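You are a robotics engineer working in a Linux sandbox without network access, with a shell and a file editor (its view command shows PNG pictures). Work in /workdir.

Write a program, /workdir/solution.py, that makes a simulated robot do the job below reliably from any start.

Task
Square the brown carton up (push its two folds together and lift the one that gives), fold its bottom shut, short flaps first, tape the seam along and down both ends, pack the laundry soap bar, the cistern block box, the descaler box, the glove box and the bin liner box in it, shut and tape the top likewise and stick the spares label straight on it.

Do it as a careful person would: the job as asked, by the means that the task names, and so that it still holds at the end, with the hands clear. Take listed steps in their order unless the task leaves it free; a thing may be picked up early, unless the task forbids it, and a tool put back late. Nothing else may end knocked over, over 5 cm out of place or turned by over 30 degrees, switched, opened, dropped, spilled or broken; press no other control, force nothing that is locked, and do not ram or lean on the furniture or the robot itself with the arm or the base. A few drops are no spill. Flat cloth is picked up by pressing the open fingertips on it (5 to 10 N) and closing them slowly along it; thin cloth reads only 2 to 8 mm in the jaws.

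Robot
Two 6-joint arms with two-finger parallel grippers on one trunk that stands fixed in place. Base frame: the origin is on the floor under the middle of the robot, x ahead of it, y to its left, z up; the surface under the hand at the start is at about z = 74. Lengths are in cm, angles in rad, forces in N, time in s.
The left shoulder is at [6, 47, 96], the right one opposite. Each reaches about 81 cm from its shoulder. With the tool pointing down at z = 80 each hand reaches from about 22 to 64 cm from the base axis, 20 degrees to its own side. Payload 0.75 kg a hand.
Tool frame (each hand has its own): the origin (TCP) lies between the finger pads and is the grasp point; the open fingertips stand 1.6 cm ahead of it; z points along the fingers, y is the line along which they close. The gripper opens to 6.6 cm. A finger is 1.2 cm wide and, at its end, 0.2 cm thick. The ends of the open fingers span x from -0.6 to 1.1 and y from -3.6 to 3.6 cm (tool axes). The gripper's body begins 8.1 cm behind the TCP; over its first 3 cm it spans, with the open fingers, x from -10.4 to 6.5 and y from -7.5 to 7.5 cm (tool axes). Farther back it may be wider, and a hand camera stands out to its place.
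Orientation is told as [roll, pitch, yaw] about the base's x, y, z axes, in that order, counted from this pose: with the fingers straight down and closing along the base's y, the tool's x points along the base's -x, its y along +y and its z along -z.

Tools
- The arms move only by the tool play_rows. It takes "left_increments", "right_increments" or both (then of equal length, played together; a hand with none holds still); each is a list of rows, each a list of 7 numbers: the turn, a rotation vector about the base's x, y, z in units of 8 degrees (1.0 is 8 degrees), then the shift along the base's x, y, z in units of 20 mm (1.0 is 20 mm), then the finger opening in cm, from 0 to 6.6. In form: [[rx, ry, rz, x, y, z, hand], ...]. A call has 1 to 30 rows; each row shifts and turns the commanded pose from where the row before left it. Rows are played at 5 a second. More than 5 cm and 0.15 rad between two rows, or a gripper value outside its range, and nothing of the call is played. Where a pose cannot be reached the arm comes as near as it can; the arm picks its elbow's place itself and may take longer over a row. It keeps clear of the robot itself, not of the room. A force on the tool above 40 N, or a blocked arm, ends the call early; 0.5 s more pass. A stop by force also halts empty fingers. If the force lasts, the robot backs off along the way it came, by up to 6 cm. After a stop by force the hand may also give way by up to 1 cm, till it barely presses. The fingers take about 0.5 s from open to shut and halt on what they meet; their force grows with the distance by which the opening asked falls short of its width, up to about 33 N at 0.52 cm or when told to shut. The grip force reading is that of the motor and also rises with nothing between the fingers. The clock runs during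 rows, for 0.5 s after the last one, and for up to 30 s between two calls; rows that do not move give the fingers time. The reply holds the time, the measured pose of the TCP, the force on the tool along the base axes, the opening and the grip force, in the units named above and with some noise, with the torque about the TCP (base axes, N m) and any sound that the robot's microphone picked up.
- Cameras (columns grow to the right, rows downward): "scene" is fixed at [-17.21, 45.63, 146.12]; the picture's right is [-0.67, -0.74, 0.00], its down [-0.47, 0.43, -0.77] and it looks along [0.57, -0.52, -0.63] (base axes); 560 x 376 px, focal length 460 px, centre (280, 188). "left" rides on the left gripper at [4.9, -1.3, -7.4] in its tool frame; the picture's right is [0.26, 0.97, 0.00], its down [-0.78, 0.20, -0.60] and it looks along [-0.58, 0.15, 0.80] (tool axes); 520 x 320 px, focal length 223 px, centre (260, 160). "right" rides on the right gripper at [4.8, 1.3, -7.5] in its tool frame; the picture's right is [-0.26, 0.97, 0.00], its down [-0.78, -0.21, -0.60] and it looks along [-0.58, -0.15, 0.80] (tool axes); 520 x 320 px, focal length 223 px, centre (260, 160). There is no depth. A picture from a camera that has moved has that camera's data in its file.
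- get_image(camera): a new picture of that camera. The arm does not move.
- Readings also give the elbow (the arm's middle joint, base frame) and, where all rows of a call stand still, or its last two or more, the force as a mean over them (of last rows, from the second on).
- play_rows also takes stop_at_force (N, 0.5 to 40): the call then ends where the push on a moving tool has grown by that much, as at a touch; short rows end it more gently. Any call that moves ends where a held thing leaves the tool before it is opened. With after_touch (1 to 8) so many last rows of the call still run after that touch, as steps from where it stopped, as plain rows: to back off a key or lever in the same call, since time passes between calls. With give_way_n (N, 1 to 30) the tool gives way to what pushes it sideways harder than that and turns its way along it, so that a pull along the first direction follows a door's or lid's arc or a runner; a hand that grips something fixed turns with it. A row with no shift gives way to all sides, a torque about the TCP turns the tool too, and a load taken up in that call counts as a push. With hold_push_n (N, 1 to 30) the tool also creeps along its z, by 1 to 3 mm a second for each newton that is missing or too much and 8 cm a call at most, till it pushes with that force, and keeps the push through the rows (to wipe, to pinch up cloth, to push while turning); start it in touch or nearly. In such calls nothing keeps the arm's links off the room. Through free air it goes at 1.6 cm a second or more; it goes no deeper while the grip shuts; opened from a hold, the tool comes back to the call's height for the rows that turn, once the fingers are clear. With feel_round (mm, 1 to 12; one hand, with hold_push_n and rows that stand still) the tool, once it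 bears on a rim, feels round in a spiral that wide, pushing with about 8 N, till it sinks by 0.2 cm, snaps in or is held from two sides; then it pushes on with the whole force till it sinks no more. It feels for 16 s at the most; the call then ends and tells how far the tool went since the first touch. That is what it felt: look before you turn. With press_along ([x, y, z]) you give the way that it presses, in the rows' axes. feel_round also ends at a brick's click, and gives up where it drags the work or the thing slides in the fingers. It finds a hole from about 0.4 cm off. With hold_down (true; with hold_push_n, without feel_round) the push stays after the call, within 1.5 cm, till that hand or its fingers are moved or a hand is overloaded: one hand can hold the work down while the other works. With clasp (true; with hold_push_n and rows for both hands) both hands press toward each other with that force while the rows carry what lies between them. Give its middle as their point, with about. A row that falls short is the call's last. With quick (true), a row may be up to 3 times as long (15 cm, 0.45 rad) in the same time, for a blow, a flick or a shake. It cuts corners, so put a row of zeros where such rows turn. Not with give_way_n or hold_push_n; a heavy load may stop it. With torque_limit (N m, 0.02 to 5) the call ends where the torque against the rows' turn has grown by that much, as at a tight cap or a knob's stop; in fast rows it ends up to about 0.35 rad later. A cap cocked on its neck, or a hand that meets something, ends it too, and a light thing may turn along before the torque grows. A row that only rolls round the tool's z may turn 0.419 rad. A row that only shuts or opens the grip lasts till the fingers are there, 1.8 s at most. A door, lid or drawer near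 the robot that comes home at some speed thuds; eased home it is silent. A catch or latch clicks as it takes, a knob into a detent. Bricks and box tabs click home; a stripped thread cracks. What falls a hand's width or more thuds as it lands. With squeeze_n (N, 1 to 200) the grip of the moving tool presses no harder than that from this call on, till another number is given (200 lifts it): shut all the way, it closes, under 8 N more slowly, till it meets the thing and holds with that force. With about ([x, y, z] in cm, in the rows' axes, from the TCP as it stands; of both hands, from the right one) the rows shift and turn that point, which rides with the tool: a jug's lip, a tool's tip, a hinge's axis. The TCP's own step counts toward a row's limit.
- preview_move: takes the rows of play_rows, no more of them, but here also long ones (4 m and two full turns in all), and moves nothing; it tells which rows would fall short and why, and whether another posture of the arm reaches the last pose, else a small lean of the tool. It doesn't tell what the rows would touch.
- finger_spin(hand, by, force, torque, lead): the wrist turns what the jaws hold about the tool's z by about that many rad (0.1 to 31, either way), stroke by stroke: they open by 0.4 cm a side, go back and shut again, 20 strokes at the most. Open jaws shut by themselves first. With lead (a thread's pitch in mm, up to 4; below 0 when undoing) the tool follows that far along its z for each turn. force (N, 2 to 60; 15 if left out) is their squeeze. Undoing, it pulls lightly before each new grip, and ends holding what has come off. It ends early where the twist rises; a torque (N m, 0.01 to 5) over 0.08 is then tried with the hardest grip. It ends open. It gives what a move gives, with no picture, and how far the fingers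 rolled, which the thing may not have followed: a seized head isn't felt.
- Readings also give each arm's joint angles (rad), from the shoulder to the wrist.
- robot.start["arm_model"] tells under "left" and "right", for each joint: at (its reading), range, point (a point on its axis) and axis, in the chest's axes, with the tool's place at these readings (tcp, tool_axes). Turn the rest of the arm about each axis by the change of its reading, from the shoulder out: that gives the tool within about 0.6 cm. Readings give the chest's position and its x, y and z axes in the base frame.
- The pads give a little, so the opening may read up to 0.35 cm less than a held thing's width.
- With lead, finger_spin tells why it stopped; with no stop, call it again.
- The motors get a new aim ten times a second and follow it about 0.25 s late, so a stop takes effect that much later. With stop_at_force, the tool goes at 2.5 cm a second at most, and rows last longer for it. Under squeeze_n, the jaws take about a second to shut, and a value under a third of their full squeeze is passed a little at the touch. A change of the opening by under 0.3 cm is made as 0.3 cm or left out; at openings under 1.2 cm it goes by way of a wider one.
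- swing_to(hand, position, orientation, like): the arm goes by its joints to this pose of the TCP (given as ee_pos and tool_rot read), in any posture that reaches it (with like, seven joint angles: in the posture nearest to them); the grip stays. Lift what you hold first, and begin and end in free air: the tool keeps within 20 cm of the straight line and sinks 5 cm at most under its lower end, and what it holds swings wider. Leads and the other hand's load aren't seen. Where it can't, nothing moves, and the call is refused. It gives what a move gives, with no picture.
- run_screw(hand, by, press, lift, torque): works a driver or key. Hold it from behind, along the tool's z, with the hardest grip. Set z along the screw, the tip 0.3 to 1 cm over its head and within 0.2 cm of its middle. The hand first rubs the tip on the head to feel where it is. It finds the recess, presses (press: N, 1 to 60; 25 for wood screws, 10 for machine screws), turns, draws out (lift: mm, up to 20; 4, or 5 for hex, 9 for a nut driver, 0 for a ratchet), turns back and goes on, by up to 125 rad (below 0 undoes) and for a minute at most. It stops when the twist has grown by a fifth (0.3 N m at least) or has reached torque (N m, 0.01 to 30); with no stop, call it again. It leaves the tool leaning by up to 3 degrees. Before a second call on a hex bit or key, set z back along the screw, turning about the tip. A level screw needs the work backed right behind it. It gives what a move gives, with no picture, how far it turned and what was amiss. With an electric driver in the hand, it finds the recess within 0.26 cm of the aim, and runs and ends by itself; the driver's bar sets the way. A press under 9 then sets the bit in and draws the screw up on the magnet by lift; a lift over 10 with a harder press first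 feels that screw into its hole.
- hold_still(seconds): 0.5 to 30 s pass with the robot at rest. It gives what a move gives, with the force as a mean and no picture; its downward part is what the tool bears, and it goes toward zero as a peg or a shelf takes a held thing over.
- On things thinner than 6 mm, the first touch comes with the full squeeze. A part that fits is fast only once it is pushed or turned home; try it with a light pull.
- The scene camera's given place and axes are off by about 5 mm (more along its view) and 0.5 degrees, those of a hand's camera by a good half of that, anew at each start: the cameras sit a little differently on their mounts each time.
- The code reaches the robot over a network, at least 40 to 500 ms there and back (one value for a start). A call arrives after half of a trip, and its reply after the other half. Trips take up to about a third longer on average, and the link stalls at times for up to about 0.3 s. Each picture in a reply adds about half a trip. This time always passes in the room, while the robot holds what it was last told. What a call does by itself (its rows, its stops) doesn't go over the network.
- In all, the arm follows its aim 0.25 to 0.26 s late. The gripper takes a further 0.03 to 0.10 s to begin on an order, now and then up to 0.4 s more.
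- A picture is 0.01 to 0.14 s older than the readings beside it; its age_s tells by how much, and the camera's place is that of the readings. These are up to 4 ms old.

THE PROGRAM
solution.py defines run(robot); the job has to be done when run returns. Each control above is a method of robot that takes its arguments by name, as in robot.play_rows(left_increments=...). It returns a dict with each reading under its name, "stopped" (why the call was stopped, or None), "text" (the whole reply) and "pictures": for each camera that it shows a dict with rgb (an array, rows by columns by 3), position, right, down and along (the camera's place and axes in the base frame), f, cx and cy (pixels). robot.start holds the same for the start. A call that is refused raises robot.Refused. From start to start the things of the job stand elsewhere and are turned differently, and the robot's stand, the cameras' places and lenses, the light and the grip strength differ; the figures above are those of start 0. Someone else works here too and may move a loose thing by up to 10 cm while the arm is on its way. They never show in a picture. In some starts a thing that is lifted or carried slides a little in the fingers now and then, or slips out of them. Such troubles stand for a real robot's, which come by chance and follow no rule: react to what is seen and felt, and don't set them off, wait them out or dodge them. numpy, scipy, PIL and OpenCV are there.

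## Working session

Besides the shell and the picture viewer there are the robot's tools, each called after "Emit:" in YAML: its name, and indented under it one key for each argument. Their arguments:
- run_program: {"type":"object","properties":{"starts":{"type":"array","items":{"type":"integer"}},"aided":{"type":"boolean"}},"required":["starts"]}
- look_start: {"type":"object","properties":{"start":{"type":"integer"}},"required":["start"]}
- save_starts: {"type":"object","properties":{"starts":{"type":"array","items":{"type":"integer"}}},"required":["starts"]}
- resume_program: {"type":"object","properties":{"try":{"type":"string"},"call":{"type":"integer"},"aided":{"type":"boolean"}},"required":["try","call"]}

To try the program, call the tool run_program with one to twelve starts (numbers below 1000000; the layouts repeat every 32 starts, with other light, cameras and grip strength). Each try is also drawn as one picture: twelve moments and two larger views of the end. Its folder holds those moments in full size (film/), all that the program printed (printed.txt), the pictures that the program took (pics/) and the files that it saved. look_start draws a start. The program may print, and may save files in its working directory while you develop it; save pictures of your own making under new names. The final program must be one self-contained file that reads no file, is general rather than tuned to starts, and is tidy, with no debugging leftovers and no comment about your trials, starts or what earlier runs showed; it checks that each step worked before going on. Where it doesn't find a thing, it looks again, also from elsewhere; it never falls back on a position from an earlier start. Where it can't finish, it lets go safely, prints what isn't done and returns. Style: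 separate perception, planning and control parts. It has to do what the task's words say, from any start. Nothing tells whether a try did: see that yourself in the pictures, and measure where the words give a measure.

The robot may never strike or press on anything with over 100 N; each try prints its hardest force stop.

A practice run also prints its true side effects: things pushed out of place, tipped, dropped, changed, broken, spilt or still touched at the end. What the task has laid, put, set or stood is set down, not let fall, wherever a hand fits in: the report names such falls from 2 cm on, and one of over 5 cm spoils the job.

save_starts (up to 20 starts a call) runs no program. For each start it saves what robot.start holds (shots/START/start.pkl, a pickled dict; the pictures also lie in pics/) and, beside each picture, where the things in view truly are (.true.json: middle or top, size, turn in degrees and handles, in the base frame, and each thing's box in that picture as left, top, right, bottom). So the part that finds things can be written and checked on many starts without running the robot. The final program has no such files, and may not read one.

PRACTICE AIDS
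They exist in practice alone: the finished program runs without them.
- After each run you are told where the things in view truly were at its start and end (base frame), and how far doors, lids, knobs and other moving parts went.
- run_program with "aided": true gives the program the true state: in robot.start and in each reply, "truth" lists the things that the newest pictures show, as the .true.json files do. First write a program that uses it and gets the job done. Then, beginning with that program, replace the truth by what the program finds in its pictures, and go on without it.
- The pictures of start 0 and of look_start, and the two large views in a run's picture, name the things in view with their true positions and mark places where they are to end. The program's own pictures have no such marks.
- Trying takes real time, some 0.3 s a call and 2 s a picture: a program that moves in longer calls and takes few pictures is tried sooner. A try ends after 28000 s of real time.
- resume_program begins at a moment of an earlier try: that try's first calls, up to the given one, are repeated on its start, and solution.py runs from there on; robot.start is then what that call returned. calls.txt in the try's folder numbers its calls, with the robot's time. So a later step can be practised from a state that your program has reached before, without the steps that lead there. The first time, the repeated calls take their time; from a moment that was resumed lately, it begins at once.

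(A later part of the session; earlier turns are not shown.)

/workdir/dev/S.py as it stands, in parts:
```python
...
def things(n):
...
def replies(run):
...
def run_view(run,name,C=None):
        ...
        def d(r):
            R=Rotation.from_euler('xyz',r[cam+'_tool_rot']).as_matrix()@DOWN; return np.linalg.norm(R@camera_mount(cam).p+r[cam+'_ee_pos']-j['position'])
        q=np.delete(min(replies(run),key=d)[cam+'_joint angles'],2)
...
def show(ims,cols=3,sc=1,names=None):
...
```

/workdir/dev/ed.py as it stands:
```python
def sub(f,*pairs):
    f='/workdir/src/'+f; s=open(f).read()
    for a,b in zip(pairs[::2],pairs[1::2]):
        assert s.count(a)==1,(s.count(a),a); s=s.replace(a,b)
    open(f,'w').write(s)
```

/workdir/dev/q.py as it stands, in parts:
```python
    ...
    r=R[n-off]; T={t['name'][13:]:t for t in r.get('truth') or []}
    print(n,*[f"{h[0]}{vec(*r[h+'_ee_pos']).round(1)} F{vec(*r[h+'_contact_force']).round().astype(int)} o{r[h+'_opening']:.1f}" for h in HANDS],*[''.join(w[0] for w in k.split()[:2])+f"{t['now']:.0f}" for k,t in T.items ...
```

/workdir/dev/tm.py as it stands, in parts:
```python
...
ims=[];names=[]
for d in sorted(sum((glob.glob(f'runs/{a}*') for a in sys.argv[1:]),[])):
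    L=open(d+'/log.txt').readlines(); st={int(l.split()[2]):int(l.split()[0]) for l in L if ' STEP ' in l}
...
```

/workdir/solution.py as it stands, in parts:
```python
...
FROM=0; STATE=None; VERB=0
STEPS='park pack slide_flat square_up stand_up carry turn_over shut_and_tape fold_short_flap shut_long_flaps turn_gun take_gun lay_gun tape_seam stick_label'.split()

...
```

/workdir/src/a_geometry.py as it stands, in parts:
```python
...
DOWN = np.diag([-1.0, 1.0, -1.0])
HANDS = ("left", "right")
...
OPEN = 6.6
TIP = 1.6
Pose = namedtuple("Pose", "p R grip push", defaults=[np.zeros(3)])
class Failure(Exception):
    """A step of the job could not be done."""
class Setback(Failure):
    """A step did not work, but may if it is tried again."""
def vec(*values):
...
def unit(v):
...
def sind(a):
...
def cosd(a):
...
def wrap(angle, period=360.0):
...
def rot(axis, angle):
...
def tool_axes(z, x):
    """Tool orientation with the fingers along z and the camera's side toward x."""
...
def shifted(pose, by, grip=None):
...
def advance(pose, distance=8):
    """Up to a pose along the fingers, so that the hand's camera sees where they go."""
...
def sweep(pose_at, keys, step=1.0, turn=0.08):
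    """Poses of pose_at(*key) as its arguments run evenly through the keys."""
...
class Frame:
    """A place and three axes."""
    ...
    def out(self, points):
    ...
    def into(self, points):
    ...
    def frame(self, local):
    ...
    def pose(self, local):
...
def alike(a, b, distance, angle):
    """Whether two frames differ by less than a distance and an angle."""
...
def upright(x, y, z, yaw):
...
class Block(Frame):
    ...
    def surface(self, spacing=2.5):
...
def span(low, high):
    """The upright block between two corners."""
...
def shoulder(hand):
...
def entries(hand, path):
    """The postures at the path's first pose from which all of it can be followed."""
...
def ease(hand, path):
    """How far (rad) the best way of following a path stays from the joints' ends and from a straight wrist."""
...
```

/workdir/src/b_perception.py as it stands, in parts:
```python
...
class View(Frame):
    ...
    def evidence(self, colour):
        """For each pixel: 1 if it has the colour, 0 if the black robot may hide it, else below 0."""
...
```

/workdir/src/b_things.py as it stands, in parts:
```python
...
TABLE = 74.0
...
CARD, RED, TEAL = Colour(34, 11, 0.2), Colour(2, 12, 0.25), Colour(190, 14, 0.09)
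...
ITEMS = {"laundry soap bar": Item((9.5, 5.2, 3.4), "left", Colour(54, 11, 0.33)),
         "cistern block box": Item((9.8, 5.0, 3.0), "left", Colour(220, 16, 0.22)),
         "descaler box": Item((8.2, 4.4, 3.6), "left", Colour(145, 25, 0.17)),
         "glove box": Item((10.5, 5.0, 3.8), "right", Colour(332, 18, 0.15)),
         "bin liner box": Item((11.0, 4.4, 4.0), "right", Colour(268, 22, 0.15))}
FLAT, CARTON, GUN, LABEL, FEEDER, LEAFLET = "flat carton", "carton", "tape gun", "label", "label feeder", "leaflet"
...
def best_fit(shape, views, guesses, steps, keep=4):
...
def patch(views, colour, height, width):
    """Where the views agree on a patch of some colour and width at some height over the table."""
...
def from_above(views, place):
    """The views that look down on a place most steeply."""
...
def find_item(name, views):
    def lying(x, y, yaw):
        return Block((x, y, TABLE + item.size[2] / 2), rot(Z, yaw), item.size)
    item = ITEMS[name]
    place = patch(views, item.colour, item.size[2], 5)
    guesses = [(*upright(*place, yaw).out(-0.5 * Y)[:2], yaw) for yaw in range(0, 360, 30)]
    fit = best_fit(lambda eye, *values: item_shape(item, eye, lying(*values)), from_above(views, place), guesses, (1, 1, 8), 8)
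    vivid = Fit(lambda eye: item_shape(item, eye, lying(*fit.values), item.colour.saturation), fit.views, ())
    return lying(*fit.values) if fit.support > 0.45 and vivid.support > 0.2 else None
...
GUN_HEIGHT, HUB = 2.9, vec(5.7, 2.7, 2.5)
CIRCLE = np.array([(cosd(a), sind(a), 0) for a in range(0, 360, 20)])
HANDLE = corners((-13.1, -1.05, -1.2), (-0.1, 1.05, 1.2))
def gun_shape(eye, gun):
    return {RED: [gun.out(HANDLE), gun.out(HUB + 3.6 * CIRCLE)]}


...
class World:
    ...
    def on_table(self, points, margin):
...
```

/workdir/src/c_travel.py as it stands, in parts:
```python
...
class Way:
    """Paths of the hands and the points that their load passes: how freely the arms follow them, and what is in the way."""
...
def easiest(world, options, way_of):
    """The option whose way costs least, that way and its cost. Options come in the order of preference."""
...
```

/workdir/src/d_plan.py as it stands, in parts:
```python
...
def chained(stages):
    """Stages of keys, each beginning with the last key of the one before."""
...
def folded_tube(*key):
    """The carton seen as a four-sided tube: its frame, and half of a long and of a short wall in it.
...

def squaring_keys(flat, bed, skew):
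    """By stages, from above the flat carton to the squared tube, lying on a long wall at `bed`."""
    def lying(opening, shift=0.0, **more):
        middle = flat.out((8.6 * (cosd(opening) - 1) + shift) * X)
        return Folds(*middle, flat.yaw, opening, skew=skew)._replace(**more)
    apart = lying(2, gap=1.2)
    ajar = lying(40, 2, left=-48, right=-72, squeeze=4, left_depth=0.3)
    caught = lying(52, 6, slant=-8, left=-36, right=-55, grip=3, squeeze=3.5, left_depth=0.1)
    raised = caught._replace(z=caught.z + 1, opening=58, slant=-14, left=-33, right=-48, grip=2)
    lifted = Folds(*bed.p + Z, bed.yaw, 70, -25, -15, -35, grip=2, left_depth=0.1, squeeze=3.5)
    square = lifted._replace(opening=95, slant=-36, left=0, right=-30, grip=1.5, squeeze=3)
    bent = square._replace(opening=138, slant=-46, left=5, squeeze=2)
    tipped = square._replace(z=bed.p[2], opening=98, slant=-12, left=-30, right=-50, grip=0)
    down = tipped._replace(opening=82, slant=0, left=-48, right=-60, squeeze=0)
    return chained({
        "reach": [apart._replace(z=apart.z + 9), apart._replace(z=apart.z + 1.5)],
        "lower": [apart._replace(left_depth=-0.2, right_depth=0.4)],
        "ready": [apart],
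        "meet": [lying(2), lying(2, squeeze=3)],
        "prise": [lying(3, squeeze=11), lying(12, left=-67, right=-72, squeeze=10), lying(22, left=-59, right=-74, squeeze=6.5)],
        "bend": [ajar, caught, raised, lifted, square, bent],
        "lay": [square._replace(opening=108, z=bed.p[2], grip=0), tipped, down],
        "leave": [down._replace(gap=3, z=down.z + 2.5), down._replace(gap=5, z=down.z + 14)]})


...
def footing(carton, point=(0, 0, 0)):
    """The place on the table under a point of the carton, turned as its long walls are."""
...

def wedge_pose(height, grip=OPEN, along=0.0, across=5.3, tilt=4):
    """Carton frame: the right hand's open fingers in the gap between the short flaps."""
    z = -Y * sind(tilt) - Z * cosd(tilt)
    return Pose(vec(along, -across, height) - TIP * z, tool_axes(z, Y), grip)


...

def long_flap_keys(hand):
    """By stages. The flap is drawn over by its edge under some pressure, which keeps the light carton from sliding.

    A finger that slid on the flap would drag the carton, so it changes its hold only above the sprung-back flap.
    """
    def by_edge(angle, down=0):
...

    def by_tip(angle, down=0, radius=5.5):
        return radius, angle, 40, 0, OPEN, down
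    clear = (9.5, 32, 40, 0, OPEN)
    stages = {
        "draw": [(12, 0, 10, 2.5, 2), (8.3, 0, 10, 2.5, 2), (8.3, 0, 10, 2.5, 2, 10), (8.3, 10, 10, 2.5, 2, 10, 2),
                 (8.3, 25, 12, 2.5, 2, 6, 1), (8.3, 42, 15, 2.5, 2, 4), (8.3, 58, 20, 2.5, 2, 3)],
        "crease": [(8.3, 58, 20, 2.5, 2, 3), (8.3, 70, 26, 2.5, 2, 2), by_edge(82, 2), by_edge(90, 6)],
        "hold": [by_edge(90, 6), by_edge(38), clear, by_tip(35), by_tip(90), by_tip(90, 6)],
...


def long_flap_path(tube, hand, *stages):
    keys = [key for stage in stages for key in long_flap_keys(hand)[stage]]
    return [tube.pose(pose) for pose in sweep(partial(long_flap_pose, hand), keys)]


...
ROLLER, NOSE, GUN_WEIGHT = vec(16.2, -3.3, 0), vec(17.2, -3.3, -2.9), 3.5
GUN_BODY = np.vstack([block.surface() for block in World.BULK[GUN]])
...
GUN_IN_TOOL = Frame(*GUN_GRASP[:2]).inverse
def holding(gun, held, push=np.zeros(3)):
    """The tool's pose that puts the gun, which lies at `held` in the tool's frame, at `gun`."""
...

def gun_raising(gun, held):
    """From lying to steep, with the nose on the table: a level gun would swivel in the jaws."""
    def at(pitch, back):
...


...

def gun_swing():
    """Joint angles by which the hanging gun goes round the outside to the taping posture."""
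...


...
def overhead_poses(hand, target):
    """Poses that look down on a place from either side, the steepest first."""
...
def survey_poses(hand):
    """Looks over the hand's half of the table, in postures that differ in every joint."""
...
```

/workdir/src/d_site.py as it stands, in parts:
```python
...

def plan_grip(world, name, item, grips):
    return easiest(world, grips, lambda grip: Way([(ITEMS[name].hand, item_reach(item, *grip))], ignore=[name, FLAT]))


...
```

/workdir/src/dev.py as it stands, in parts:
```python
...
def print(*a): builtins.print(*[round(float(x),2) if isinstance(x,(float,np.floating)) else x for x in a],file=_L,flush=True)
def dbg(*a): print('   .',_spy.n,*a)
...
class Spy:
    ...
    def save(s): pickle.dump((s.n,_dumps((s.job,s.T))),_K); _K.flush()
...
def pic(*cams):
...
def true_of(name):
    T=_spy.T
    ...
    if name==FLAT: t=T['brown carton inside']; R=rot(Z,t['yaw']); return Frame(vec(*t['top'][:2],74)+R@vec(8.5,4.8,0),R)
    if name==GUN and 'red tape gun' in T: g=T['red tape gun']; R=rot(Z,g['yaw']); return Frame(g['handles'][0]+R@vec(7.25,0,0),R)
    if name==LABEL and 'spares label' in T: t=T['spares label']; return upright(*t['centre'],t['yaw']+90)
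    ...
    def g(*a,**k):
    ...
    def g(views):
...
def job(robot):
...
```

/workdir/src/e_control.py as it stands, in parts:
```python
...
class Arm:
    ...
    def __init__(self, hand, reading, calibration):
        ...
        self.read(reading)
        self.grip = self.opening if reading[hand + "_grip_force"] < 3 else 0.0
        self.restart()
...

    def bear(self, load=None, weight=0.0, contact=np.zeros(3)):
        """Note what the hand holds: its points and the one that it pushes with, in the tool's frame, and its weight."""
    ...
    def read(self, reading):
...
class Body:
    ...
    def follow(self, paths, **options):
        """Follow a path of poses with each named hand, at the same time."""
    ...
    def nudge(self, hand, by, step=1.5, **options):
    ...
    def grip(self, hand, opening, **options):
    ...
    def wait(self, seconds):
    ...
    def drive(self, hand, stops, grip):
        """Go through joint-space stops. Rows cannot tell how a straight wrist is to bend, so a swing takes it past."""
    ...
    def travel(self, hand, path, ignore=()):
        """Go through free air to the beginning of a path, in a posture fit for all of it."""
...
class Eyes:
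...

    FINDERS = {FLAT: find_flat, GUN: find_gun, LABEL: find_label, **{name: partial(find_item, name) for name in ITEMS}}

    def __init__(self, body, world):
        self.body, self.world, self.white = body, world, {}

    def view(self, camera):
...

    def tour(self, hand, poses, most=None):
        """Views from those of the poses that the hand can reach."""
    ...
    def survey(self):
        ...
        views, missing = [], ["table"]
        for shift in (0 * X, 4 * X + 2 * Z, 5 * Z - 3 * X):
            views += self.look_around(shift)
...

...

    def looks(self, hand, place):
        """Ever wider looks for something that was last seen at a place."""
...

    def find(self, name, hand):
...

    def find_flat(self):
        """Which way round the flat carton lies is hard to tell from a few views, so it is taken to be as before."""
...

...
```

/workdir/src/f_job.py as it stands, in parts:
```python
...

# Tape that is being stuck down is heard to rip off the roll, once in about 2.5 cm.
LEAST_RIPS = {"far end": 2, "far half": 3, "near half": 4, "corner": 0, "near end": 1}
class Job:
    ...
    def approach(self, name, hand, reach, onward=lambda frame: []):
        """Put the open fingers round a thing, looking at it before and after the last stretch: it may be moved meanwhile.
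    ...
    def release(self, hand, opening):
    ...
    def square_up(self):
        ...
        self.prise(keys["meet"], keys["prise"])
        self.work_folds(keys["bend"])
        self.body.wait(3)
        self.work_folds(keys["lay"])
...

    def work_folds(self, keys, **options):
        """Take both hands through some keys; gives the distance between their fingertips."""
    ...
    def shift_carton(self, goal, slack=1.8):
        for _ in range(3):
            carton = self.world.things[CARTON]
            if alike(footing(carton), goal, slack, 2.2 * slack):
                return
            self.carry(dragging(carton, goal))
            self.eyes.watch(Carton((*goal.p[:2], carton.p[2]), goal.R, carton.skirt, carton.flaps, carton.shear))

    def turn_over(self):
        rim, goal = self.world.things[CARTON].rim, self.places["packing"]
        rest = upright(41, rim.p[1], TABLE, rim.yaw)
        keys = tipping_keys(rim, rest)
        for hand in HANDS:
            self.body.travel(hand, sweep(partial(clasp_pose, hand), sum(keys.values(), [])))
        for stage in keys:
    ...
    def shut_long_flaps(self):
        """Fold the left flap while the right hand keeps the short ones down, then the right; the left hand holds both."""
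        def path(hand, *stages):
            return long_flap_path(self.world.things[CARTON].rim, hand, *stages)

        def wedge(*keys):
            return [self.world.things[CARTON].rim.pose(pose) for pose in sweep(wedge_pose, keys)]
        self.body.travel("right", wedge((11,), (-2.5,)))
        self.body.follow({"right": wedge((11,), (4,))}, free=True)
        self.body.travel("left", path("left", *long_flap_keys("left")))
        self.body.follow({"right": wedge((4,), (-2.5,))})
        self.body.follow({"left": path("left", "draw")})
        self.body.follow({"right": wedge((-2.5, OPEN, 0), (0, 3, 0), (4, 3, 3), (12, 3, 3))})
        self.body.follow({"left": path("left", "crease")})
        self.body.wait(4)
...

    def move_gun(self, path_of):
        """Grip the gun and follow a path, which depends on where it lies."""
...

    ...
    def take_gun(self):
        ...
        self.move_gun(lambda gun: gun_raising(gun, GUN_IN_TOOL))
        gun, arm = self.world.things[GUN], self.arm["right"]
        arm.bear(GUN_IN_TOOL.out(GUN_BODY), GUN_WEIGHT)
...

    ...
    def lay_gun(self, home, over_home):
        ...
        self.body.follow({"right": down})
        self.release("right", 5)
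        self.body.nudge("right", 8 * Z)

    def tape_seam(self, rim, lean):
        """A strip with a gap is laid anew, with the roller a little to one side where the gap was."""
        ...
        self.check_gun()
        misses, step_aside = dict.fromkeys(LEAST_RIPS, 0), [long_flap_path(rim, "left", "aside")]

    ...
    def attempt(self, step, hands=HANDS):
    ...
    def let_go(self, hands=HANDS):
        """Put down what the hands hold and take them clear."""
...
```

```bash
cd /workdir && PYTHONPATH=dev python3 - <<'E'
from ed import sub
sub('d_plan.py','''def long_flap_keys(hand):
    """By stages. The flap is drawn over by its edge under some pressure, which keeps the light carton from sliding.

    A finger that slid on the flap would drag the carton, so it changes its hold only above the sprung-back flap.
    """''','''def long_flap_keys(hand, begun):
    """By stages, for a flap that is folded in by `begun`.

    The flap is drawn over by its edge under some pressure, which keeps the light carton from sliding.
    A finger that slid on the flap would drag the carton, so it changes its hold only above the sprung-back flap.
    """''','''        return radius, angle, 40, 0, OPEN, down
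    clear = (9.5, 32, 40, 0, OPEN)
    stages = {
        "draw": [(12, 0, 10, 2.5, 2), (8.3, 0, 10, 2.5, 2), (8.3, 0, 10, 2.5, 2, 10), (8.3, 10, 10, 2.5, 2, 10, 2),
                 (8.3, 25, 12, 2.5, 2, 6, 1), (8.3, 42, 15, 2.5, 2, 4), (8.3, 58, 20, 2.5, 2, 3)],
''','''        return radius, angle, 40, 0, 2, down
    clear = (9.5, 32, 40, 0, 2)
    drawn = [(8.3, 0, 10, 2.5, 2), (8.3, 0, 10, 2.5, 2, 10), (8.3, 10, 10, 2.5, 2, 10, 2), (8.3, 25, 12, 2.5, 2, 6, 1),
             (8.3, 42, 15, 2.5, 2, 4), (8.3, 58, 20, 2.5, 2, 3)]
    stages = {
        "draw": [(12, 0, 10, 2.5, 2)] + [key for key in drawn if key[1] > min(begun, 55) - 15],
''','''def long_flap_path(tube, hand, *stages):
    keys = [key for stage in stages for key in long_flap_keys(hand)[stage]]
    return [tube.pose(pose) for pose''','''def long_flap_path(carton, hand, *stages):
    keys = [key for stage in stages for key in long_flap_keys(hand, carton.flaps[2 + (hand == "left")])[stage]]
    return [carton.rim.pose(pose) for pose''',
'''def squaring_keys(''','''def fold_distance(key):
    return 2 * np.linalg.norm(sum(folded_tube(*key)[1:]))


def squaring_keys(''')
sub('f_job.py','''        self.work_folds(keys["bend"])
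''','''        if self.work_folds(keys["bend"]) < fold_distance(keys["bend"][-1]):
            raise Setback("the carton has slipped from between the hands")
''','''            return long_flap_path(self.world.things[CARTON].rim, hand, *stages)''','''            return long_flap_path(self.world.things[CARTON], hand, *stages)''',
'''        def wedge(*keys):
            return [self.world.things[CARTON].rim.pose(pose) for pose in sweep(wedge_pose, keys)]
        self.body.travel("right", wedge((11,), (-2.5,)))
        self.body.follow({"right": wedge((11,), (4,))}, free=True)
        self.body.travel("left", path("left", *long_flap_keys("left")))
        self.body.follow({"right": wedge((4,), (-2.5,))})
        self.body.follow({"left": path("left", "draw")})
        self.body.follow({"right": wedge((-2.5, OPEN, 0), (0, 3, 0), (4, 3, 3), (12, 3, 3))})
''','''        carton = self.world.things[CARTON]
        wedging = wedge_paths(carton) if carton.flaps[2] < UPRIGHT else {}
        if wedging:
            self.body.travel("right", wedging["reach"] + wedging["in"])
            self.body.follow({"right": wedging["reach"]}, free=True)
        self.body.travel("left", path("left", "draw", "crease", "hold", "both", "aside"))
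        if wedging:
            self.body.follow({"right": wedging["in"]})
        self.body.follow({"left": path("left", "draw")})
        if wedging:
            self.body.follow({"right": wedging["out"]})
''','''[long_flap_path(rim, "left", "aside")]''','''[long_flap_path(self.world.things[CARTON], "left", "aside")]''',
'''            if alike(footing(carton), goal, slack, 2.2 * slack):''','''            if alike(footing(carton), goal, slack, 2.2 * slack) or carton.flaps[2] > UPRIGHT:''',
'''# Tape that is being''','''UPRIGHT = 15
# Tape that is being''')
sub('f_job.py','''hand, *stages)

        carton =''','''hand, *stages)
        carton =''')
sub('d_plan.py','''def wedge_pose(height, grip=OPEN, along=0.0, across=5.3, tilt=4):
    """Carton frame: the right hand's open fingers in the gap between the short flaps."""
    z = -Y * sind(tilt) - Z * cosd(tilt)
    return Pose(vec(along, -across, height) - TIP * z, tool_axes(z, Y), grip)
''','''def wedge_paths(carton):
    """By stages: the right hand's open fingers go into the gap between the short flaps, which holds both down."""
    def pose_at(height, grip, along):
        z = rot(X, -4) @ -Z
        return carton.rim.pose(Pose(vec(along, -5.3, height) - TIP * z, tool_axes(z, Y), grip))
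    stages = chained({"reach": [(11, OPEN, 0), (4, OPEN, 0)], "in": [(-2.5, OPEN, 0)], "out": [(0, 3, 0), (4, 3, 3), (12, 3, 3)]})
    return {stage: sweep(pose_at, keys) for stage, keys in stages.items()}
''')
E
python3 -c "
exec(open('/workdir/dev/S.py').read()); print(rot(X,-4)@-Z)"; grep -n "take_gun\|lay_gun\|STEP 5\|STEP 15" runs/123_start38/log.txt
dev/b 123_start38 153 <<'E'
def gun(): t=_spy.T['red tape gun']; return t['n'],t['centre'],t['yaw'],t['tilt'],t['handles']
def run(robot):
    J=job(robot); B=J.body
    J.shut_long_flaps(); J.take_gun(); _spy.save(); dbg(gun()); pic('scene','left')
    B.grip('right',2.6); B.wait(2); B.arm['right'].bear()
    J.eyes.tour('right',overhead_poses('right',vec(40,-35,80)),2); pic('scene'); dbg(gun())
E
```

```text
[ 0.   -0.07 -1.  ]
22:153 STEP 5
28:187 take_gun
40:234 lay_gun
78:503 STEP 15
84:537 take_gun
95:576 lay_gun
```

Emit:
resume_program:
  try: "123_start38"
  call: 153
  aided: true

```text
start 38: the program ran to its end; ended at 628 s after 70 calls; force stops 0; side effects: sp carton back bottom is still touched; sp carton front bottom is still touched; picture: runs/124_start38/film.png
truly, at the start (base frame, cm): brown carton middle [43.5, -2.5, 74.2], turned -90.0 degrees; laundry soap bar middle [35.0, 15.5, 75.7], turned -2.0 degrees; brown carton inside top [38.8, -2.5, 82.8], turned -90.0 degrees; cistern block box middle [28.3, 35.7, 75.5], turned 93.0 degrees; descaler box middle [39.8, 39.2, 75.8], turned 147.0 degrees; glove box middle [35.0, -37.8, 75.9], turned 1.0 degrees; bin liner box middle [55.1, -39.1, 76.0], turned -2.0 degrees; spares label middle [52.0, 23.0, 81.5], turned -90.0 degrees; label feeder middle [54.6, 23.0, 77.7], turned -90.0 degrees; brown carton left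 bottom flap middle [34.3, 1.0, 74.9], turned to 0.0 degrees (shut 90.0, open 0.0); brown carton back bottom flap middle [33.9, -19.5, 75.2], turned to 0.0 degrees (shut 90.0, open 0.0); brown carton left wall middle [43.5, 1.0, 74.9], turned to 2.0 degrees (shut 90.0, open 0.0); brown carton right bottom flap middle [34.3, -23.0, 74.5], turned to -0.0 degrees (shut 90.0, open 0.0); brown carton back wall middle [43.5, -19.5, 75.2], turned to 178.0 degrees (shut 90.0, open 0.0); brown carton front bottom flap middle [33.9, -2.5, 74.2], turned to 0.0 degrees (shut 90.0, open 0.0); brown carton left top flap middle [52.7, 1.0, 74.9], turned to 0.0 degrees (shut 90.0, open 0.0)
truly, at the end (base frame, cm): laundry soap bar middle [35.0, 15.5, 75.7], turned -2.0 degrees; brown carton inside top [34.6, -4.5, 92.6], turned -180.0 degrees; cistern block box middle [28.3, 35.7, 75.5], turned 93.0 degrees; descaler box middle [39.8, 39.2, 75.8], turned 147.0 degrees; glove box middle [35.0, -37.8, 75.9], turned 1.0 degrees; bin liner box middle [56.0, -63.9, 76.0], turned -18.0 degrees; spares label middle [52.0, 23.0, 81.5], turned -90.0 degrees; brown carton right bottom flap middle [26.4, -4.7, 92.8], turned to 90.0 degrees (shut 90.0, open 0.0); brown carton back bottom flap middle [33.9, -8.9, 93.2], turned to 90.3 degrees (shut 90.0, open 0.0); brown carton right wall middle [22.1, -4.6, 87.9], turned to 87.7 degrees (shut 90.0, open 0.0); brown carton front bottom flap middle [34.6, -0.1, 93.3], turned to 89.1 degrees (shut 90.0, open 0.0); brown carton back wall middle [33.9, -13.2, 87.9], turned to 92.3 degrees (shut 90.0, open 0.0); brown carton right top flap middle [22.1, -4.5, 78.7], turned to -0.0 degrees (shut 90.0, open 0.0); brown carton back top flap middle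 [33.9, -13.1, 78.3], turned to 1.2 degrees (shut 90.0, open 0.0); red tape gun middle [52.5, -24.3, 76.9], turned 159.0 degrees
truly, parts that move: brown carton left bottom flap turns from 90 (shut) to 0 (open) degrees: 0 at the start, 0 to 133.2 on the way, 90 at the end; brown carton back bottom flap turns from 90 (shut) to 0 (open) degrees: 0 at the start, -2.3 to 90.3 on the way, 90.3 at the end; brown carton left wall turns from 90 (shut) to 0 (open) degrees: 2 at the start, 2 to 135 on the way, 87.7 at the end; brown carton right bottom flap turns from 90 (shut) to 0 (open) degrees: -0 at the start, -0.7 to 134 on the way, 90 at the end; brown carton back wall turns from 90 (shut) to 0 (open) degrees: 178 at the start, 45 to 178 on the way, 92.3 at the end; brown carton front bottom flap turns from 90 (shut) to 0 (open) degrees: 0 at the start, -0.7 to 90.3 on the way, 89.1 at the end; brown carton left top flap turns from 90 (shut) to 0 (open) degrees: 0 at the start, 0 to 0 on the way, 0 at the end; brown carton front top flap turns from 90 (shut) to 0 (open) degrees: 0 at the start, 0 to 3.2 on the way, 3.1 at the end
```

```bash
cd /workdir && dev/l 170; dev/v 3 0.8 -5:
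```

```text
/workdir/runs/124_start38 223 627.8 s get_image
153 shut_long_flaps
   c 171 3 (34.9 -5.1 1) sh-4 [90 90  5 90] e[ 0.2 -0.1 -0.2] y-180.0 fb90 lb90 rb90 ft3 lw88
   c 187 3 (34.4 -5.2 -2) sh-4 [90 90 94 96] e[ 0.  -0.3 -0.2] y177.0 bb90 fb89 lb90 rb90 ft3 lw88
187 take_gun
192 turn_gun 14
   . 212 (212, [45.4, -24.5, 110.0], 60.0, 103, [[42.8, -25.5, 119.1]])
  ! 215 ['heard: thud']
   . 223 (223, [52.5, -24.3, 76.9], 159.0, 0, [[61.9, -26.0, 76.9]])
/workdir/runs/124_start38 5
```

View /workdir/v/a.png

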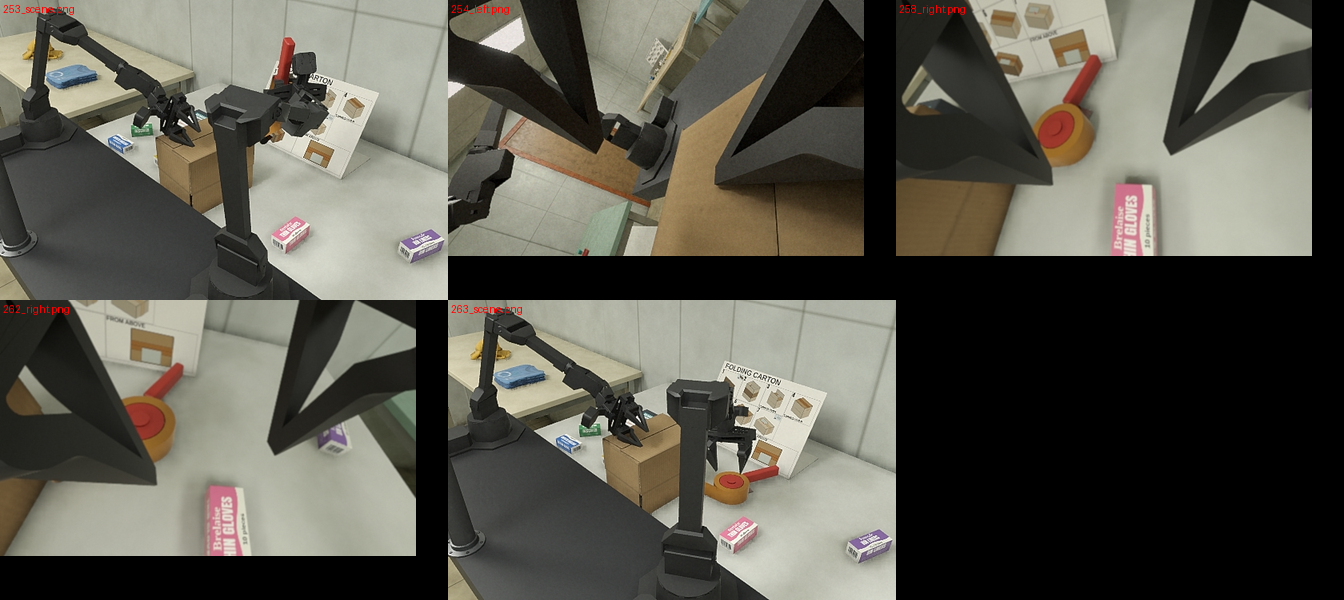

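```bash
cd /workdir && PYTHONPATH=dev python3 - <<'E'
from ed import sub
sub('b_things.py','''    return {RED: [gun.out(HANDLE), gun.out(HUB + 3.6 * CIRCLE)]}
''','''    return {RED: [gun.out(HANDLE), gun.out(HUB * (1, 1, np.sign(gun.into(eye)[2])) + 3.6 * CIRCLE)]}
''','''    def lying(x, y, yaw):
        return upright(x, y, TABLE + GUN_HEIGHT, yaw)
    place = patch(views, RED, GUN_HEIGHT + HUB[2], 7)
    fit = best_fit(lambda eye, *values: gun_shape(eye, lying(*values)), from_above(views, place),
                   [(*upright(*place, yaw).out(-HUB)[:2], yaw) for yaw in range(0, 360, 8)], (0.8, 0.8, 4))
    return lying(*fit.values) if fit.support > 0.75 else None
''','''    """The gun on the table, whichever side is up."""
    def lying(roll, x, y, yaw):
        R = rot(Z, yaw) @ rot(X, roll)
        return Frame(vec(x, y, TABLE + GUN_HEIGHT) - R @ (HUB * (1, 1, 0)), R)

    def fitted(roll):
        return best_fit(lambda eye, *values: gun_shape(eye, lying(roll, *values)), from_above(views, place),
                        [(*place[:2], yaw) for yaw in range(0, 360, 6)], (0.8, 0.8, 3))
    place = patch(views, RED, GUN_HEIGHT + HUB[2], 7)
    roll, fit = max(((roll, fitted(roll)) for roll in (0, 180)), key=lambda pair: pair[1].score * (1 - pair[0] / 9000))
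    return lying(roll, *fit.values) if fit.support > 0.75 else None
''')
s=open('src/d_plan.py').read()
a=s.index('def gun_raising('); b=s.index('def gun_swing(')
s=s[:a]+'''def tipped(gun, pitch, back, rise=0.0):
    """The lying gun tipped up on its nose, which is drawn back."""
    level, R = upright(*gun.p, gun.yaw), rot(Y, pitch)
    return level.frame(Frame(NOSE + (-back, 0, rise) - R @ NOSE, R @ level.R.T @ gun.R))


def gun_raising(gun, held):
    """From lying to steep, with the nose on the table: a level gun would swivel in the jaws."""
    keys = [(0, 0), (52, 9.5 + np.clip(gun.p[0] - 36, 0, 16))]
    return sweep(lambda *key: holding(tipped(gun, *key), held), keys, 0.8, 0.05)


def gun_hoisting(gun, along, turn, back):
    """From lying to dangling from fingers that hold it lightly near the end of its handle."""
    def pose_at(*key):
        p = tipped(gun, *key).out(along * X)
        outward = (p - shoulder("right")) * (1, 1, 0)
        lean = np.interp(np.linalg.norm(outward), (33, 58), (0, 40)) * unit(outward) @ gun.R[:, 0]
        R = rot(Z, gun.yaw) @ rot(Y, -lean) @ rot(Z, turn) @ DOWN
        return Pose(p - 0.3 * R[:, 2], R, 0.0)
    return sweep(pose_at, [(0, 0, 0), (88, back, 0), (88, back, 7)], 1.2)


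def gun_turned(gun, angle):
    R = rot(Z, angle) @ gun.R
    return Frame(gun.out(HUB) - R @ HUB, R)


def gun_turn(gun):
    """By how much the lying gun is to be turned about its roll for the wrist to take it in the right posture."""
    def fits(angle):
        path = gun_raising(gun_turned(gun, angle), GUN_IN_TOOL)[::3]
        return any(q[5] > 0 for q in entries("right", path)) and ease("right", path) > 0.04
    least = next(filter(fits, sorted(range(-180, 180, 2), key=abs)), 0)
    return least + 5 * np.sign(least)


def gun_turning(gun, angle):
    grasp = Pose(vec(-3, 0, 0.5), DOWN, 0.0)
    return sweep(lambda a: gun_turned(gun, a).pose(grasp), [(0,), (angle,)], 0.5, 0.05)


'''+s[b:]
open('src/d_plan.py','w').write(s)
sub('d_site.py','''def plan_grip(''','''def plan_fetching(world, gun, home):
    """Paths that hoist the gun from wherever it lies, and that lay it at its home the right side up."""
    def paths(along, turn, back):
        return gun_hoisting(gun, along, turn, back), gun_hoisting(home, along, turn + 180 * (gun.R[2, 2] < 0), 4)[::-1]

    def way(option):
        passed = [tipped(gun, pitch, option[2] * pitch / 88).out(GUN_BODY) for pitch in (40, 65, 88)]
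        return Way([("right", path[::2]) for path in paths(*option)], passed, [GUN])
    return paths(*easiest(world, product((-10, -7), (0, 180), (12, 24, 0)), way)[0])


def plan_grip(''')
s=open('src/f_job.py').read()
a=s.index('    def move_gun('); b=s.index('        gun, arm = self.world.things[GUN]')
s=s[:a]+'''    def move_gun(self, path_of, squeeze=200):
        """Grip the gun and follow a path, which depends on where it lies; gives where it lay."""
        gun = self.approach(GUN, "right", lambda gun: advance(path_of(gun)[0]._replace(grip=5)), path_of)
        if abs(self.body.grip("right", 0, squeeze_n=squeeze) - 2.1) > 0.4:
            raise Setback("the tape gun is not between the fingers")
        self.body.follow({"right": path_of(gun)})
        return gun

    def leave_gun(self, lying):
        self.release("right", 5)
        self.world.things[GUN] = lying
        self.body.nudge("right", 8 * Z)

    def fetch_gun(self, home):
        gun = self.move_gun(lambda gun: plan_fetching(self.world, gun, home)[0], 12)
        arm, down = self.arm["right"], plan_fetching(self.world, gun, home)[1]
        arm.bear(arm.at.into(arm.at.p + span((-6, -6, -27), (6, 6, -9)).surface()), GUN_WEIGHT)
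        self.body.travel("right", down, [GUN])
        self.body.follow({"right": down})
        self.leave_gun(home)

    def settle_gun(self, turn_for):
        """See to it that the gun lies at its place, and turn it there by turn_for(gun)."""
        home = self.places[GUN]
        if not alike(self.eyes.find(GUN, "right"), home, 5, 45):
            self.fetch_gun(home)
            if not alike(self.eyes.find(GUN, "right"), home, 5, 45):
                raise Setback("the tape gun does not lie at its place")
        if turn_for(self.world.things[GUN]):
            gun = self.move_gun(lambda gun: gun_turning(gun, turn_for(gun)))
            self.leave_gun(gun_turned(gun, turn_for(gun)))

    def turn_gun_back(self):
        def turn_for(gun):
            angle = wrap(self.places[GUN].yaw - gun.yaw)
            return angle * (abs(angle) > 20)
        self.settle_gun(turn_for)

    def take_gun(self):
        def raising(gun):
            if gun_turn(gun):
                raise Setback("the tape gun does not lie as it did")
            return gun_raising(gun, GUN_IN_TOOL)
        self.settle_gun(gun_turn)
'''+s[b:].replace('gun, arm = self.world.things[GUN], self.arm["right"]','gun, arm = self.move_gun(raising), self.arm["right"]').replace('''        self.release("right", 5)
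        self.body.nudge("right", 8 * Z)

    def tape_seam''','''        self.leave_gun(home)

    def tape_seam''')
open('src/f_job.py','w').write(s)
E
sed -i 's/turn_gun take_gun/fetch_gun settle_gun take_gun/' dev/b; grep -n "def look_around" -A8 src/e_control.py
```

```text
251:    def look_around(self, shift):
252-        views = []
253-        for hand in HANDS:
254-            self.body.rest(OTHER[hand])
255-            views += self.tour(hand, [shifted(pose, shift) for pose in survey_poses(hand)])
256-        self.body.rest("right")
257-        return views + [self.view("scene")]
258-
259-    def survey(self):
```

```bash
cd /workdir && PYTHONPATH=dev python3 - <<'E'
from ed import sub
s=open('src/e_control.py').read()
a=s.index('    def looks('); b=s.index('    def find_flat(')
s=s[:a]+'''    def look_for(self, name, hand, poses, most=None):
        found = self.FINDERS[name](self.tour(hand, poses, most) + [self.view("scene")])
        if found and self.world.on_table([found.p], -5):
            self.world.things[name] = found
        return self.world.things[name] is found

    def find(self, name, hand):
        """Look down on a thing. If it is not where it was, search the hand's half of the table first."""
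        for shift in self.SHIFTS + self.SHIFTS[:2]:
            place = self.world.things[name].p
            if not self.look_for(name, hand, overhead_poses(hand, place + shift), 2):
                self.look_for(name, hand, [shifted(pose, shift) for pose in survey_poses(hand)])
            elif np.linalg.norm(self.world.things[name].p - place) < 11:
                return self.world.things[name]
        raise Failure(f"the {name} is not to be seen")

'''+s[b:]
open('src/e_control.py','w').write(s)
sub('e_control.py','''        for shift in (0 * X, 4 * X + 2 * Z, 5 * Z - 3 * X):''','''        for shift in self.SHIFTS:''','''for name in ITEMS}}

    def __init__(self, body''','''for name in ITEMS}}
    SHIFTS = (0 * X, 4 * X + 2 * Z, 5 * Z - 3 * X)

    def __init__(self, body''')
sub('dev.py','''R=rot(Z,g['yaw']); return Frame(g['handles'][0]+R@vec(7.25,0,0),R)''','''R=rot(Z,g['yaw'])@rot(X,180*(g['tilt']>170)); return Frame(g['handles'][0]+R@vec(7.25,0,0),R)''')
E
dev/b 124_start38 212 <<'E'
def gun(): t=_spy.T['red tape gun']; return t['n'],t['centre'],t['yaw'],t['tilt']
def run(robot):
    J=job(robot); B=J.body; a,b=gun_swing()
    for part in (1,.7,.4,.1,.55,.25):
        B.drive('right',[a+(b-a)*part],0); B.grip('right',2.6); B.wait(2); J.let_go(['right']); _spy.save(); dbg('dropped',part,gun())
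        J.attempt(J.take_gun,['right']); dbg(gun())
E
```

```text
(no output)
```

Emit:
resume_program:
  try: "124_start38"
  call: 212
  aided: true

```text
start 38: the program ran to its end; ended at 929 s after 140 calls; force stops 0; side effects: sp carton back bottom is still touched; sp carton front bottom is still touched; picture: runs/125_start38/film.png
truly, at the start (base frame, cm): brown carton middle [43.5, -2.5, 74.2], turned -90.0 degrees; laundry soap bar middle [35.0, 15.5, 75.7], turned -2.0 degrees; brown carton inside top [38.8, -2.5, 82.8], turned -90.0 degrees; cistern block box middle [28.3, 35.7, 75.5], turned 93.0 degrees; descaler box middle [39.8, 39.2, 75.8], turned 147.0 degrees; glove box middle [35.0, -37.8, 75.9], turned 1.0 degrees; bin liner box middle [55.1, -39.1, 76.0], turned -2.0 degrees; spares label middle [52.0, 23.0, 81.5], turned -90.0 degrees; label feeder middle [54.6, 23.0, 77.7], turned -90.0 degrees; brown carton left bottom flap middle [34.3, 1.0, 74.9], turned to 0.0 degrees (shut 90.0, open 0.0); brown carton back bottom flap middle [33.9, -19.5, 75.2], turned to 0.0 degrees (shut 90.0, open 0.0); brown carton left wall middle [43.5, 1.0, 74.9], turned to 2.0 degrees (shut 90.0, open 0.0); brown carton right bottom flap middle [34.3, -23.0, 74.5], turned to -0.0 degrees (shut 90.0, open 0.0); brown carton back wall middle [43.5, -19.5, 75.2], turned to 178.0 degrees (shut 90.0, open 0.0); brown carton front bottom flap middle [33.9, -2.5, 74.2], turned to 0.0 degrees (shut 90.0, open 0.0); brown carton left top flap middle [52.7, 1.0, 74.9], turned to 0.0 degrees (shut 90.0, open 0.0)
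truly, at the end (base frame, cm): brown carton middle [34.6, 4.1, 87.9], turned 180.0 degrees; laundry soap bar middle [35.0, 15.5, 75.7], turned -2.0 degrees; brown carton inside top [34.6, -4.6, 92.6], turned 180.0 degrees; cistern block box middle [28.3, 35.7, 75.5], turned 93.0 degrees; descaler box middle [39.8, 39.2, 75.8], turned 147.0 degrees; glove box middle [35.0, -37.8, 75.9], turned 1.0 degrees; bin liner box middle [56.0, -63.9, 76.0], turned -18.0 degrees; spares label middle [52.0, 23.0, 81.5], turned -90.0 degrees; brown carton right bottom flap middle [26.4, -4.7, 92.8], turned to 90.0 degrees (shut 90.0, open 0.0); brown carton back bottom flap middle [33.9, -8.9, 93.2], turned to 90.3 degrees (shut 90.0, open 0.0); brown carton right wall middle [22.1, -4.5, 87.9], turned to 87.7 degrees (shut 90.0, open 0.0); brown carton front bottom flap middle [34.6, -0.2, 93.3], turned to 89.2 degrees (shut 90.0, open 0.0); brown carton back wall middle [33.9, -13.3, 87.9], turned to 92.3 degrees (shut 90.0, open 0.0); brown carton right top flap middle [22.1, -4.5, 78.7], turned to -0.0 degrees (shut 90.0, open 0.0); brown carton back top flap middle [33.9, -13.2, 78.3], turned to 0.9 degrees (shut 90.0, open 0.0); brown carton front top flap middle [34.6, 4.0, 78.3], turned to 1.9 degrees (shut 90.0, open 0.0)
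truly, parts that move: brown carton left bottom flap turns from 90 (shut) to 0 (open) degrees: 0 at the start, 0 to 90 on the way, 90 at the end; brown carton back bottom flap turns from 90 (shut) to 0 (open) degrees: 0 at the start, -1.4 to 90.3 on the way, 90.3 at the end; brown carton left wall turns from 90 (shut) to 0 (open) degrees: 2 at the start, 2 to 87.7 on the way, 87.7 at the end; brown carton right bottom flap turns from 90 (shut) to 0 (open) degrees: -0 at the start, -0 to 101.4 on the way, 90 at the end; brown carton back wall turns from 90 (shut) to 0 (open) degrees: 178 at the start, 91.5 to 178 on the way, 92.3 at the end; brown carton front bottom flap turns from 90 (shut) to 0 (open) degrees: 0 at the start, 0 to 90.3 on the way, 89.2 at the end; brown carton left top flap turns from 90 (shut) to 0 (open) degrees: 0 at the start, 0 to 0 on the way, 0 at the end; brown carton right wall turns from 90 (shut) to 0 (open) degrees: 88.4 at the start, 87.7 to 88.5 on the way, 87.7 at the end
```

```bash
cd /workdir && dev/l 230
```

```text
/workdir/runs/125_start38 352 928.5 s get_image
  ! 214 ['heard: thud, thud']
   . 221 dropped 1 (221, [61.7, -46.9, 76.7], -180.0, 174)
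221 take_gun
221 settle_gun
   none 226 tape gun 3
   none 247 tape gun 10
   none 253 tape gun 3
   none 273 tape gun 9
   none 279 tape gun 3
   none 299 tape gun 10
   none 305 tape gun 3
   none 326 tape gun 10
   none 332 tape gun 3
   none 352 tape gun 9
EXC Failure('the tape gun is not to be seen') [('run', 2401), ('attempt', 2249), ('g', 2338), ('take_gun', 2138), ('g', 2338), ('settle_gun', 2119), ('g', 2338), ('find', 1785)]
```

```bash
cd /workdir && export OMP_NUM_THREADS=1 && python3 - <<'E'
exec(open('/workdir/dev/S.py').read())
n,k,D,T=next(fits('125',GUN,[247])); V=D[0]; g=T['red tape gun']; print(g, patch(V,RED,5.4,7))
V=[v for v in V if (v.evidence(RED)>.5).sum()>150][:6]
show([v.rgb if v.name=='scene' else v.rgb[::-1,::-1] for v in V],3,.7)
E
```

```text
{'name': 'red tape gun', 'centre': [61.7, -47.2, 76.7], 'size': [30.7, 12.5, 5.8], 'yaw': 180.0, 'tilt': 174, 'foot_top_z': [72.5, 81.0], 'handles': [[71.1, -48.9, 76.1]], 'n': 226} [ 58.5 -45.   79.4]
```

View /workdir/v/a.png

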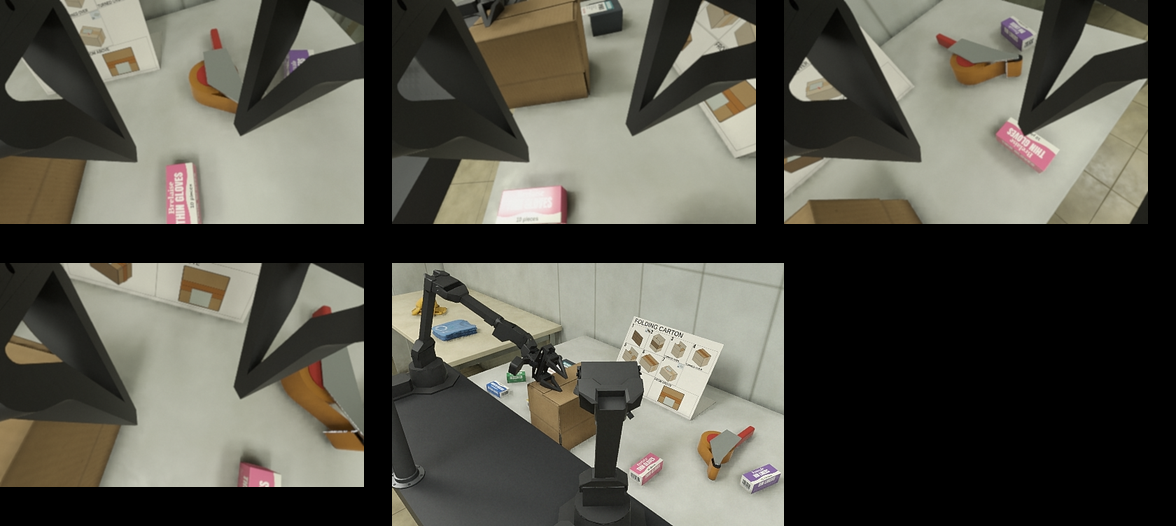

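```bash
cd /workdir && cat > dev/slips.py <<'E'
exec(open('/workdir/dev/S.py').read())
for d in sorted(sum((glob.glob(f'runs/{a}*') for a in sys.argv[1:]),[])):
    try: R=replies(d[5:])
    except OSError: continue
    ev_=[]; carries=0; last={}
    for n,r in enumerate(R):
        T={t['name']:t for t in r.get('truth') or []}
        if 'left the tool' in r['text']: ev_.append(f'{n}:OUT')
        for h in HANDS:
            F=Frame(r[h+'_ee_pos'],Rotation.from_euler('xyz',r[h+'_tool_rot']).as_matrix()@DOWN)
            if r[h+'_grip_force']<5 or r[h+'_opening']<.1: last.pop(h,None); continue
            names=[*ITEMS,'red tape gun'] if r[h+'_opening']>1 else [k for k in T if 'flap' in k]
            c=[(np.linalg.norm(F.into(T[k]['centre'])),k) for k in names if k in T]
            if not c or min(c)[0]>7: continue
            k=min(c)[1]; p=F.into(T[k]['centre'])
            if h in last and last[h][0]==k:
                dd=p-last[h][1]
                if np.linalg.norm(dd)>.55 and not (k[:3]=='red' and (F.p[1]>-14 and last[h][2][1]>-14 or min(F.p[2],last[h][2][2])<80)): ev_.append(f'{n}:{k[:3]}{dd.round(1)}')
            else: carries+=1
            last[h]=k,p,F.p
    if carries>1: print(d[5:],len(R),carries,*ev_)
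E
python3 dev/slips.py 09 10 11 121 123 | cut -c1-260
```

```text
091_start10 30 2 7:bro[0.9 0.4 0.2]
092_start10 233 5 4:bro[-0.6  0.8 -1. ] 20:bro[ 0.9 -0.3 -0.1] 95:red[ 0.9 -0.4  0.4] 96:red[-0.6  0.1 -0.5] 97:red[-0.7 -0.1 -0.3] 98:red[-0.6 -0.3 -0.3] 101:red[ 0.1  0.7 -0.2] 131:red[-2.3 -1.3 -0.3] 132:red[ 0.8 -0.1  0.5] 133:red[0.6 0.1 0.3] 134:red[ 0.7
098_start10 132 3 31:lau[ 1.3 -0.4  1. ] 32:lau[-1.6  1.2  0.1] 33:lau[-0.6  0.2  0. ] 57:cis[-0.5 -0.1 -0.6] 82:des[-0.5  0.8  0. ]
099_start10 260 8 24:des[-0.5  0.8 -0. ] 36:des[ 1.3 -0.1  0.9] 37:des[-1.5  1.4  0.2] 39:des[0.9 0.  0.4] 65:glo[-0.6 -0.2  0. ] 114:bro[-0.2  0.8 -0.5] 130:bro[ 1.2 -0.1 -0.3] 190:red[ 1.  -0.5  0.5] 191:red[-0.7  0.1 -0.6] 192:red[-0.7 -0.1 -0.3] 193:red[-0
104_start0 169 2 106:OUT
104_start1 613 17 103:bro[ 0.4  0.6 -0.2] 104:bro[-0.9 -0.1 -0.8] 105:bro[-0.5 -0.3  0.1] 136:bro[ 0.4 -1.4 -0.1] 205:red[-0.1 -1.1  0.8] 206:red[ 0.2 -0.6 -0.2] 207:red[ 0.4 -0.3 -0.5] 228:red[-0.5 -3.2 -0.4] 229:red[-0.4  0.4  0.5] 230:red[-0.2  0.6  0.2] 23
104_start2 314 9 59:lau[ 0.  -0.5 -0.3] 70:bin[ 0.3 -0.7  0.3] 101:bro[-1.8 -0.3  0.1] 102:bro[ 0.5 -0.3  0.3] 103:bro[1.1 0.4 0.1] 202:red[ 1.3 -0.7 -0.1] 203:red[-1.   1.3 -1.6] 204:red[-1.   0.4 -0.2] 205:red[-1.4  0.   0.1] 208:red[ 0.7  1.  -0.1] 226:red[
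104_start5 294 7 95:bro[-0.7 -0.2 -0.2] 96:bro[-0.3 -0.4  0.5] 111:bro[-0.3  1.1 -1.1] 196:red[ 0.  -0.8  0.7] 198:red[ 0.6 -0.2 -0.1] 220:red[-1.  -1.   0.2] 221:red[-0.5  0.2  0.3] 223:red[ 0.   0.8 -0.6] 266:bro[ 0.5 -0.4 -0.3]
104_start7 134 2
107_start0 104 2 91:bro[1.3 0.  0.3]
107_start7 139 2
109_start25 85 2
110_start25 368 5
110_start4 139 2 126:bro[-0.6  0.  -0.1]
110_start9 257 4
111_start25 137 2
113_start38 243 6 109:bro[ 0.6  0.  -0. ] 126:bro[ 0.   0.9 -0.3] 211:red[ 0.2 -0.3  0.4]
113_start44 348 8 118:bro[ 0.5 -0.3  0.1] 135:bro[ 0.1  0.7 -0.2] 151:bro[-0.5 -0.9 -0.4] 211:red[-0.5  0.3 -0.4] 212:red[0.5 0.1 0.3] 236:red[ 0.7 -0.4  0.3] 239:red[-0.5 -0.2 -0.3] 240:red[ 0.6 -0.2  1.7] 281:bro[-0.2 -0.7  0.2] 282:bro[ 0.2 -0.5  0.3]
113_start63 395 9 67:lau[ 0.  -1.1  0.1] 68:lau[ 0.6 -0.   0.2] 142:bro[-0.1  0.6 -0.5] 158:bro[ 0.  -0.5 -0.4]
114_start38 43 2 21:red[ 0.1 -0.   0.9] 23:red[ 0.3 -0.3  0.5]
121_start44 366 9 200:bro[-0.5 -0.9 -0.3] 261:red[-0.5  0.3 -0.3] 262:red[0.5 0.1 0.3] 287:red[ 1.2 -0.  -0.2] 290:red[-0.5 -0.1 -0.4] 291:red[ 0.6 -0.3  1.2] 294:red[-0.3  0.   1.2]
123_start38 665 17 125:bro[-0.   1.  -0.4] 141:bro[-0.2 -1.4 -0.1] 210:red[ 0.2 -0.3  0.5] 235:red[ 0.8 -0.6  0. ] 238:red[-0.2  0.3 -0.5] 280:bro[ 0.  -0.7 -0. ] 350:cis[-0.  -0.6  0. ] 381:des[-0.5  0.4 -0. ] 382:des[-0.1 -1.2 -0. ] 475:bro[-0.   0.8 -0.2] 4
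123_start39 695 17 129:bro[ 1.  -0.3  0.4] 130:bro[0.4 0.4 0.3] 146:bro[0.1 0.8 0.1] 162:bro[-0.7 -0.7 -0.4] 222:red[-0.6  0.2 -0.4] 223:red[0.6 0.  0.5] 224:red[0.8 0.2 0.5] 228:red[-0.4 -0.7  0.3] 249:red[1.9 1.  0.2] 250:red[-0.5 -0.4  0. ] 251:red[-0.5 -0.
123_start49 272 6 178:bro[-0.3 -0.6 -0.4]
123_start51 702 18 153:bro[-0.5  0.9 -0.7] 184:bro[ 0.5 -0.9 -0.1] 271:red[-0.4 -1.3 -0.2] 355:lau[ 0.5 -0.3 -0.1] 514:bro[-0.1  0.8 -0.5] 530:bro[ 0.6 -1.2 -0.2] 621:red[-0.6 -1.2 -0.1]
123_start58 728 20 119:bro[-1.4  0.3  0.2] 120:bro[-0.2 -0.6  0. ] 151:bro[-0.5  0.6 -0.5] 182:bro[ 0.6 -0.2 -0.2] 242:red[ 0.8 -0.5  0.2] 243:red[-0.5  0.4 -0.7] 244:red[-0.6  0.1 -0.3] 245:red[-0.6 -0.   0.1] 248:red[1.1 0.6 0.2] 269:red[-0.3  0.9  0.1] 270:
123_start63 131 2 78:lau[-0.  -1.   0.1]
```

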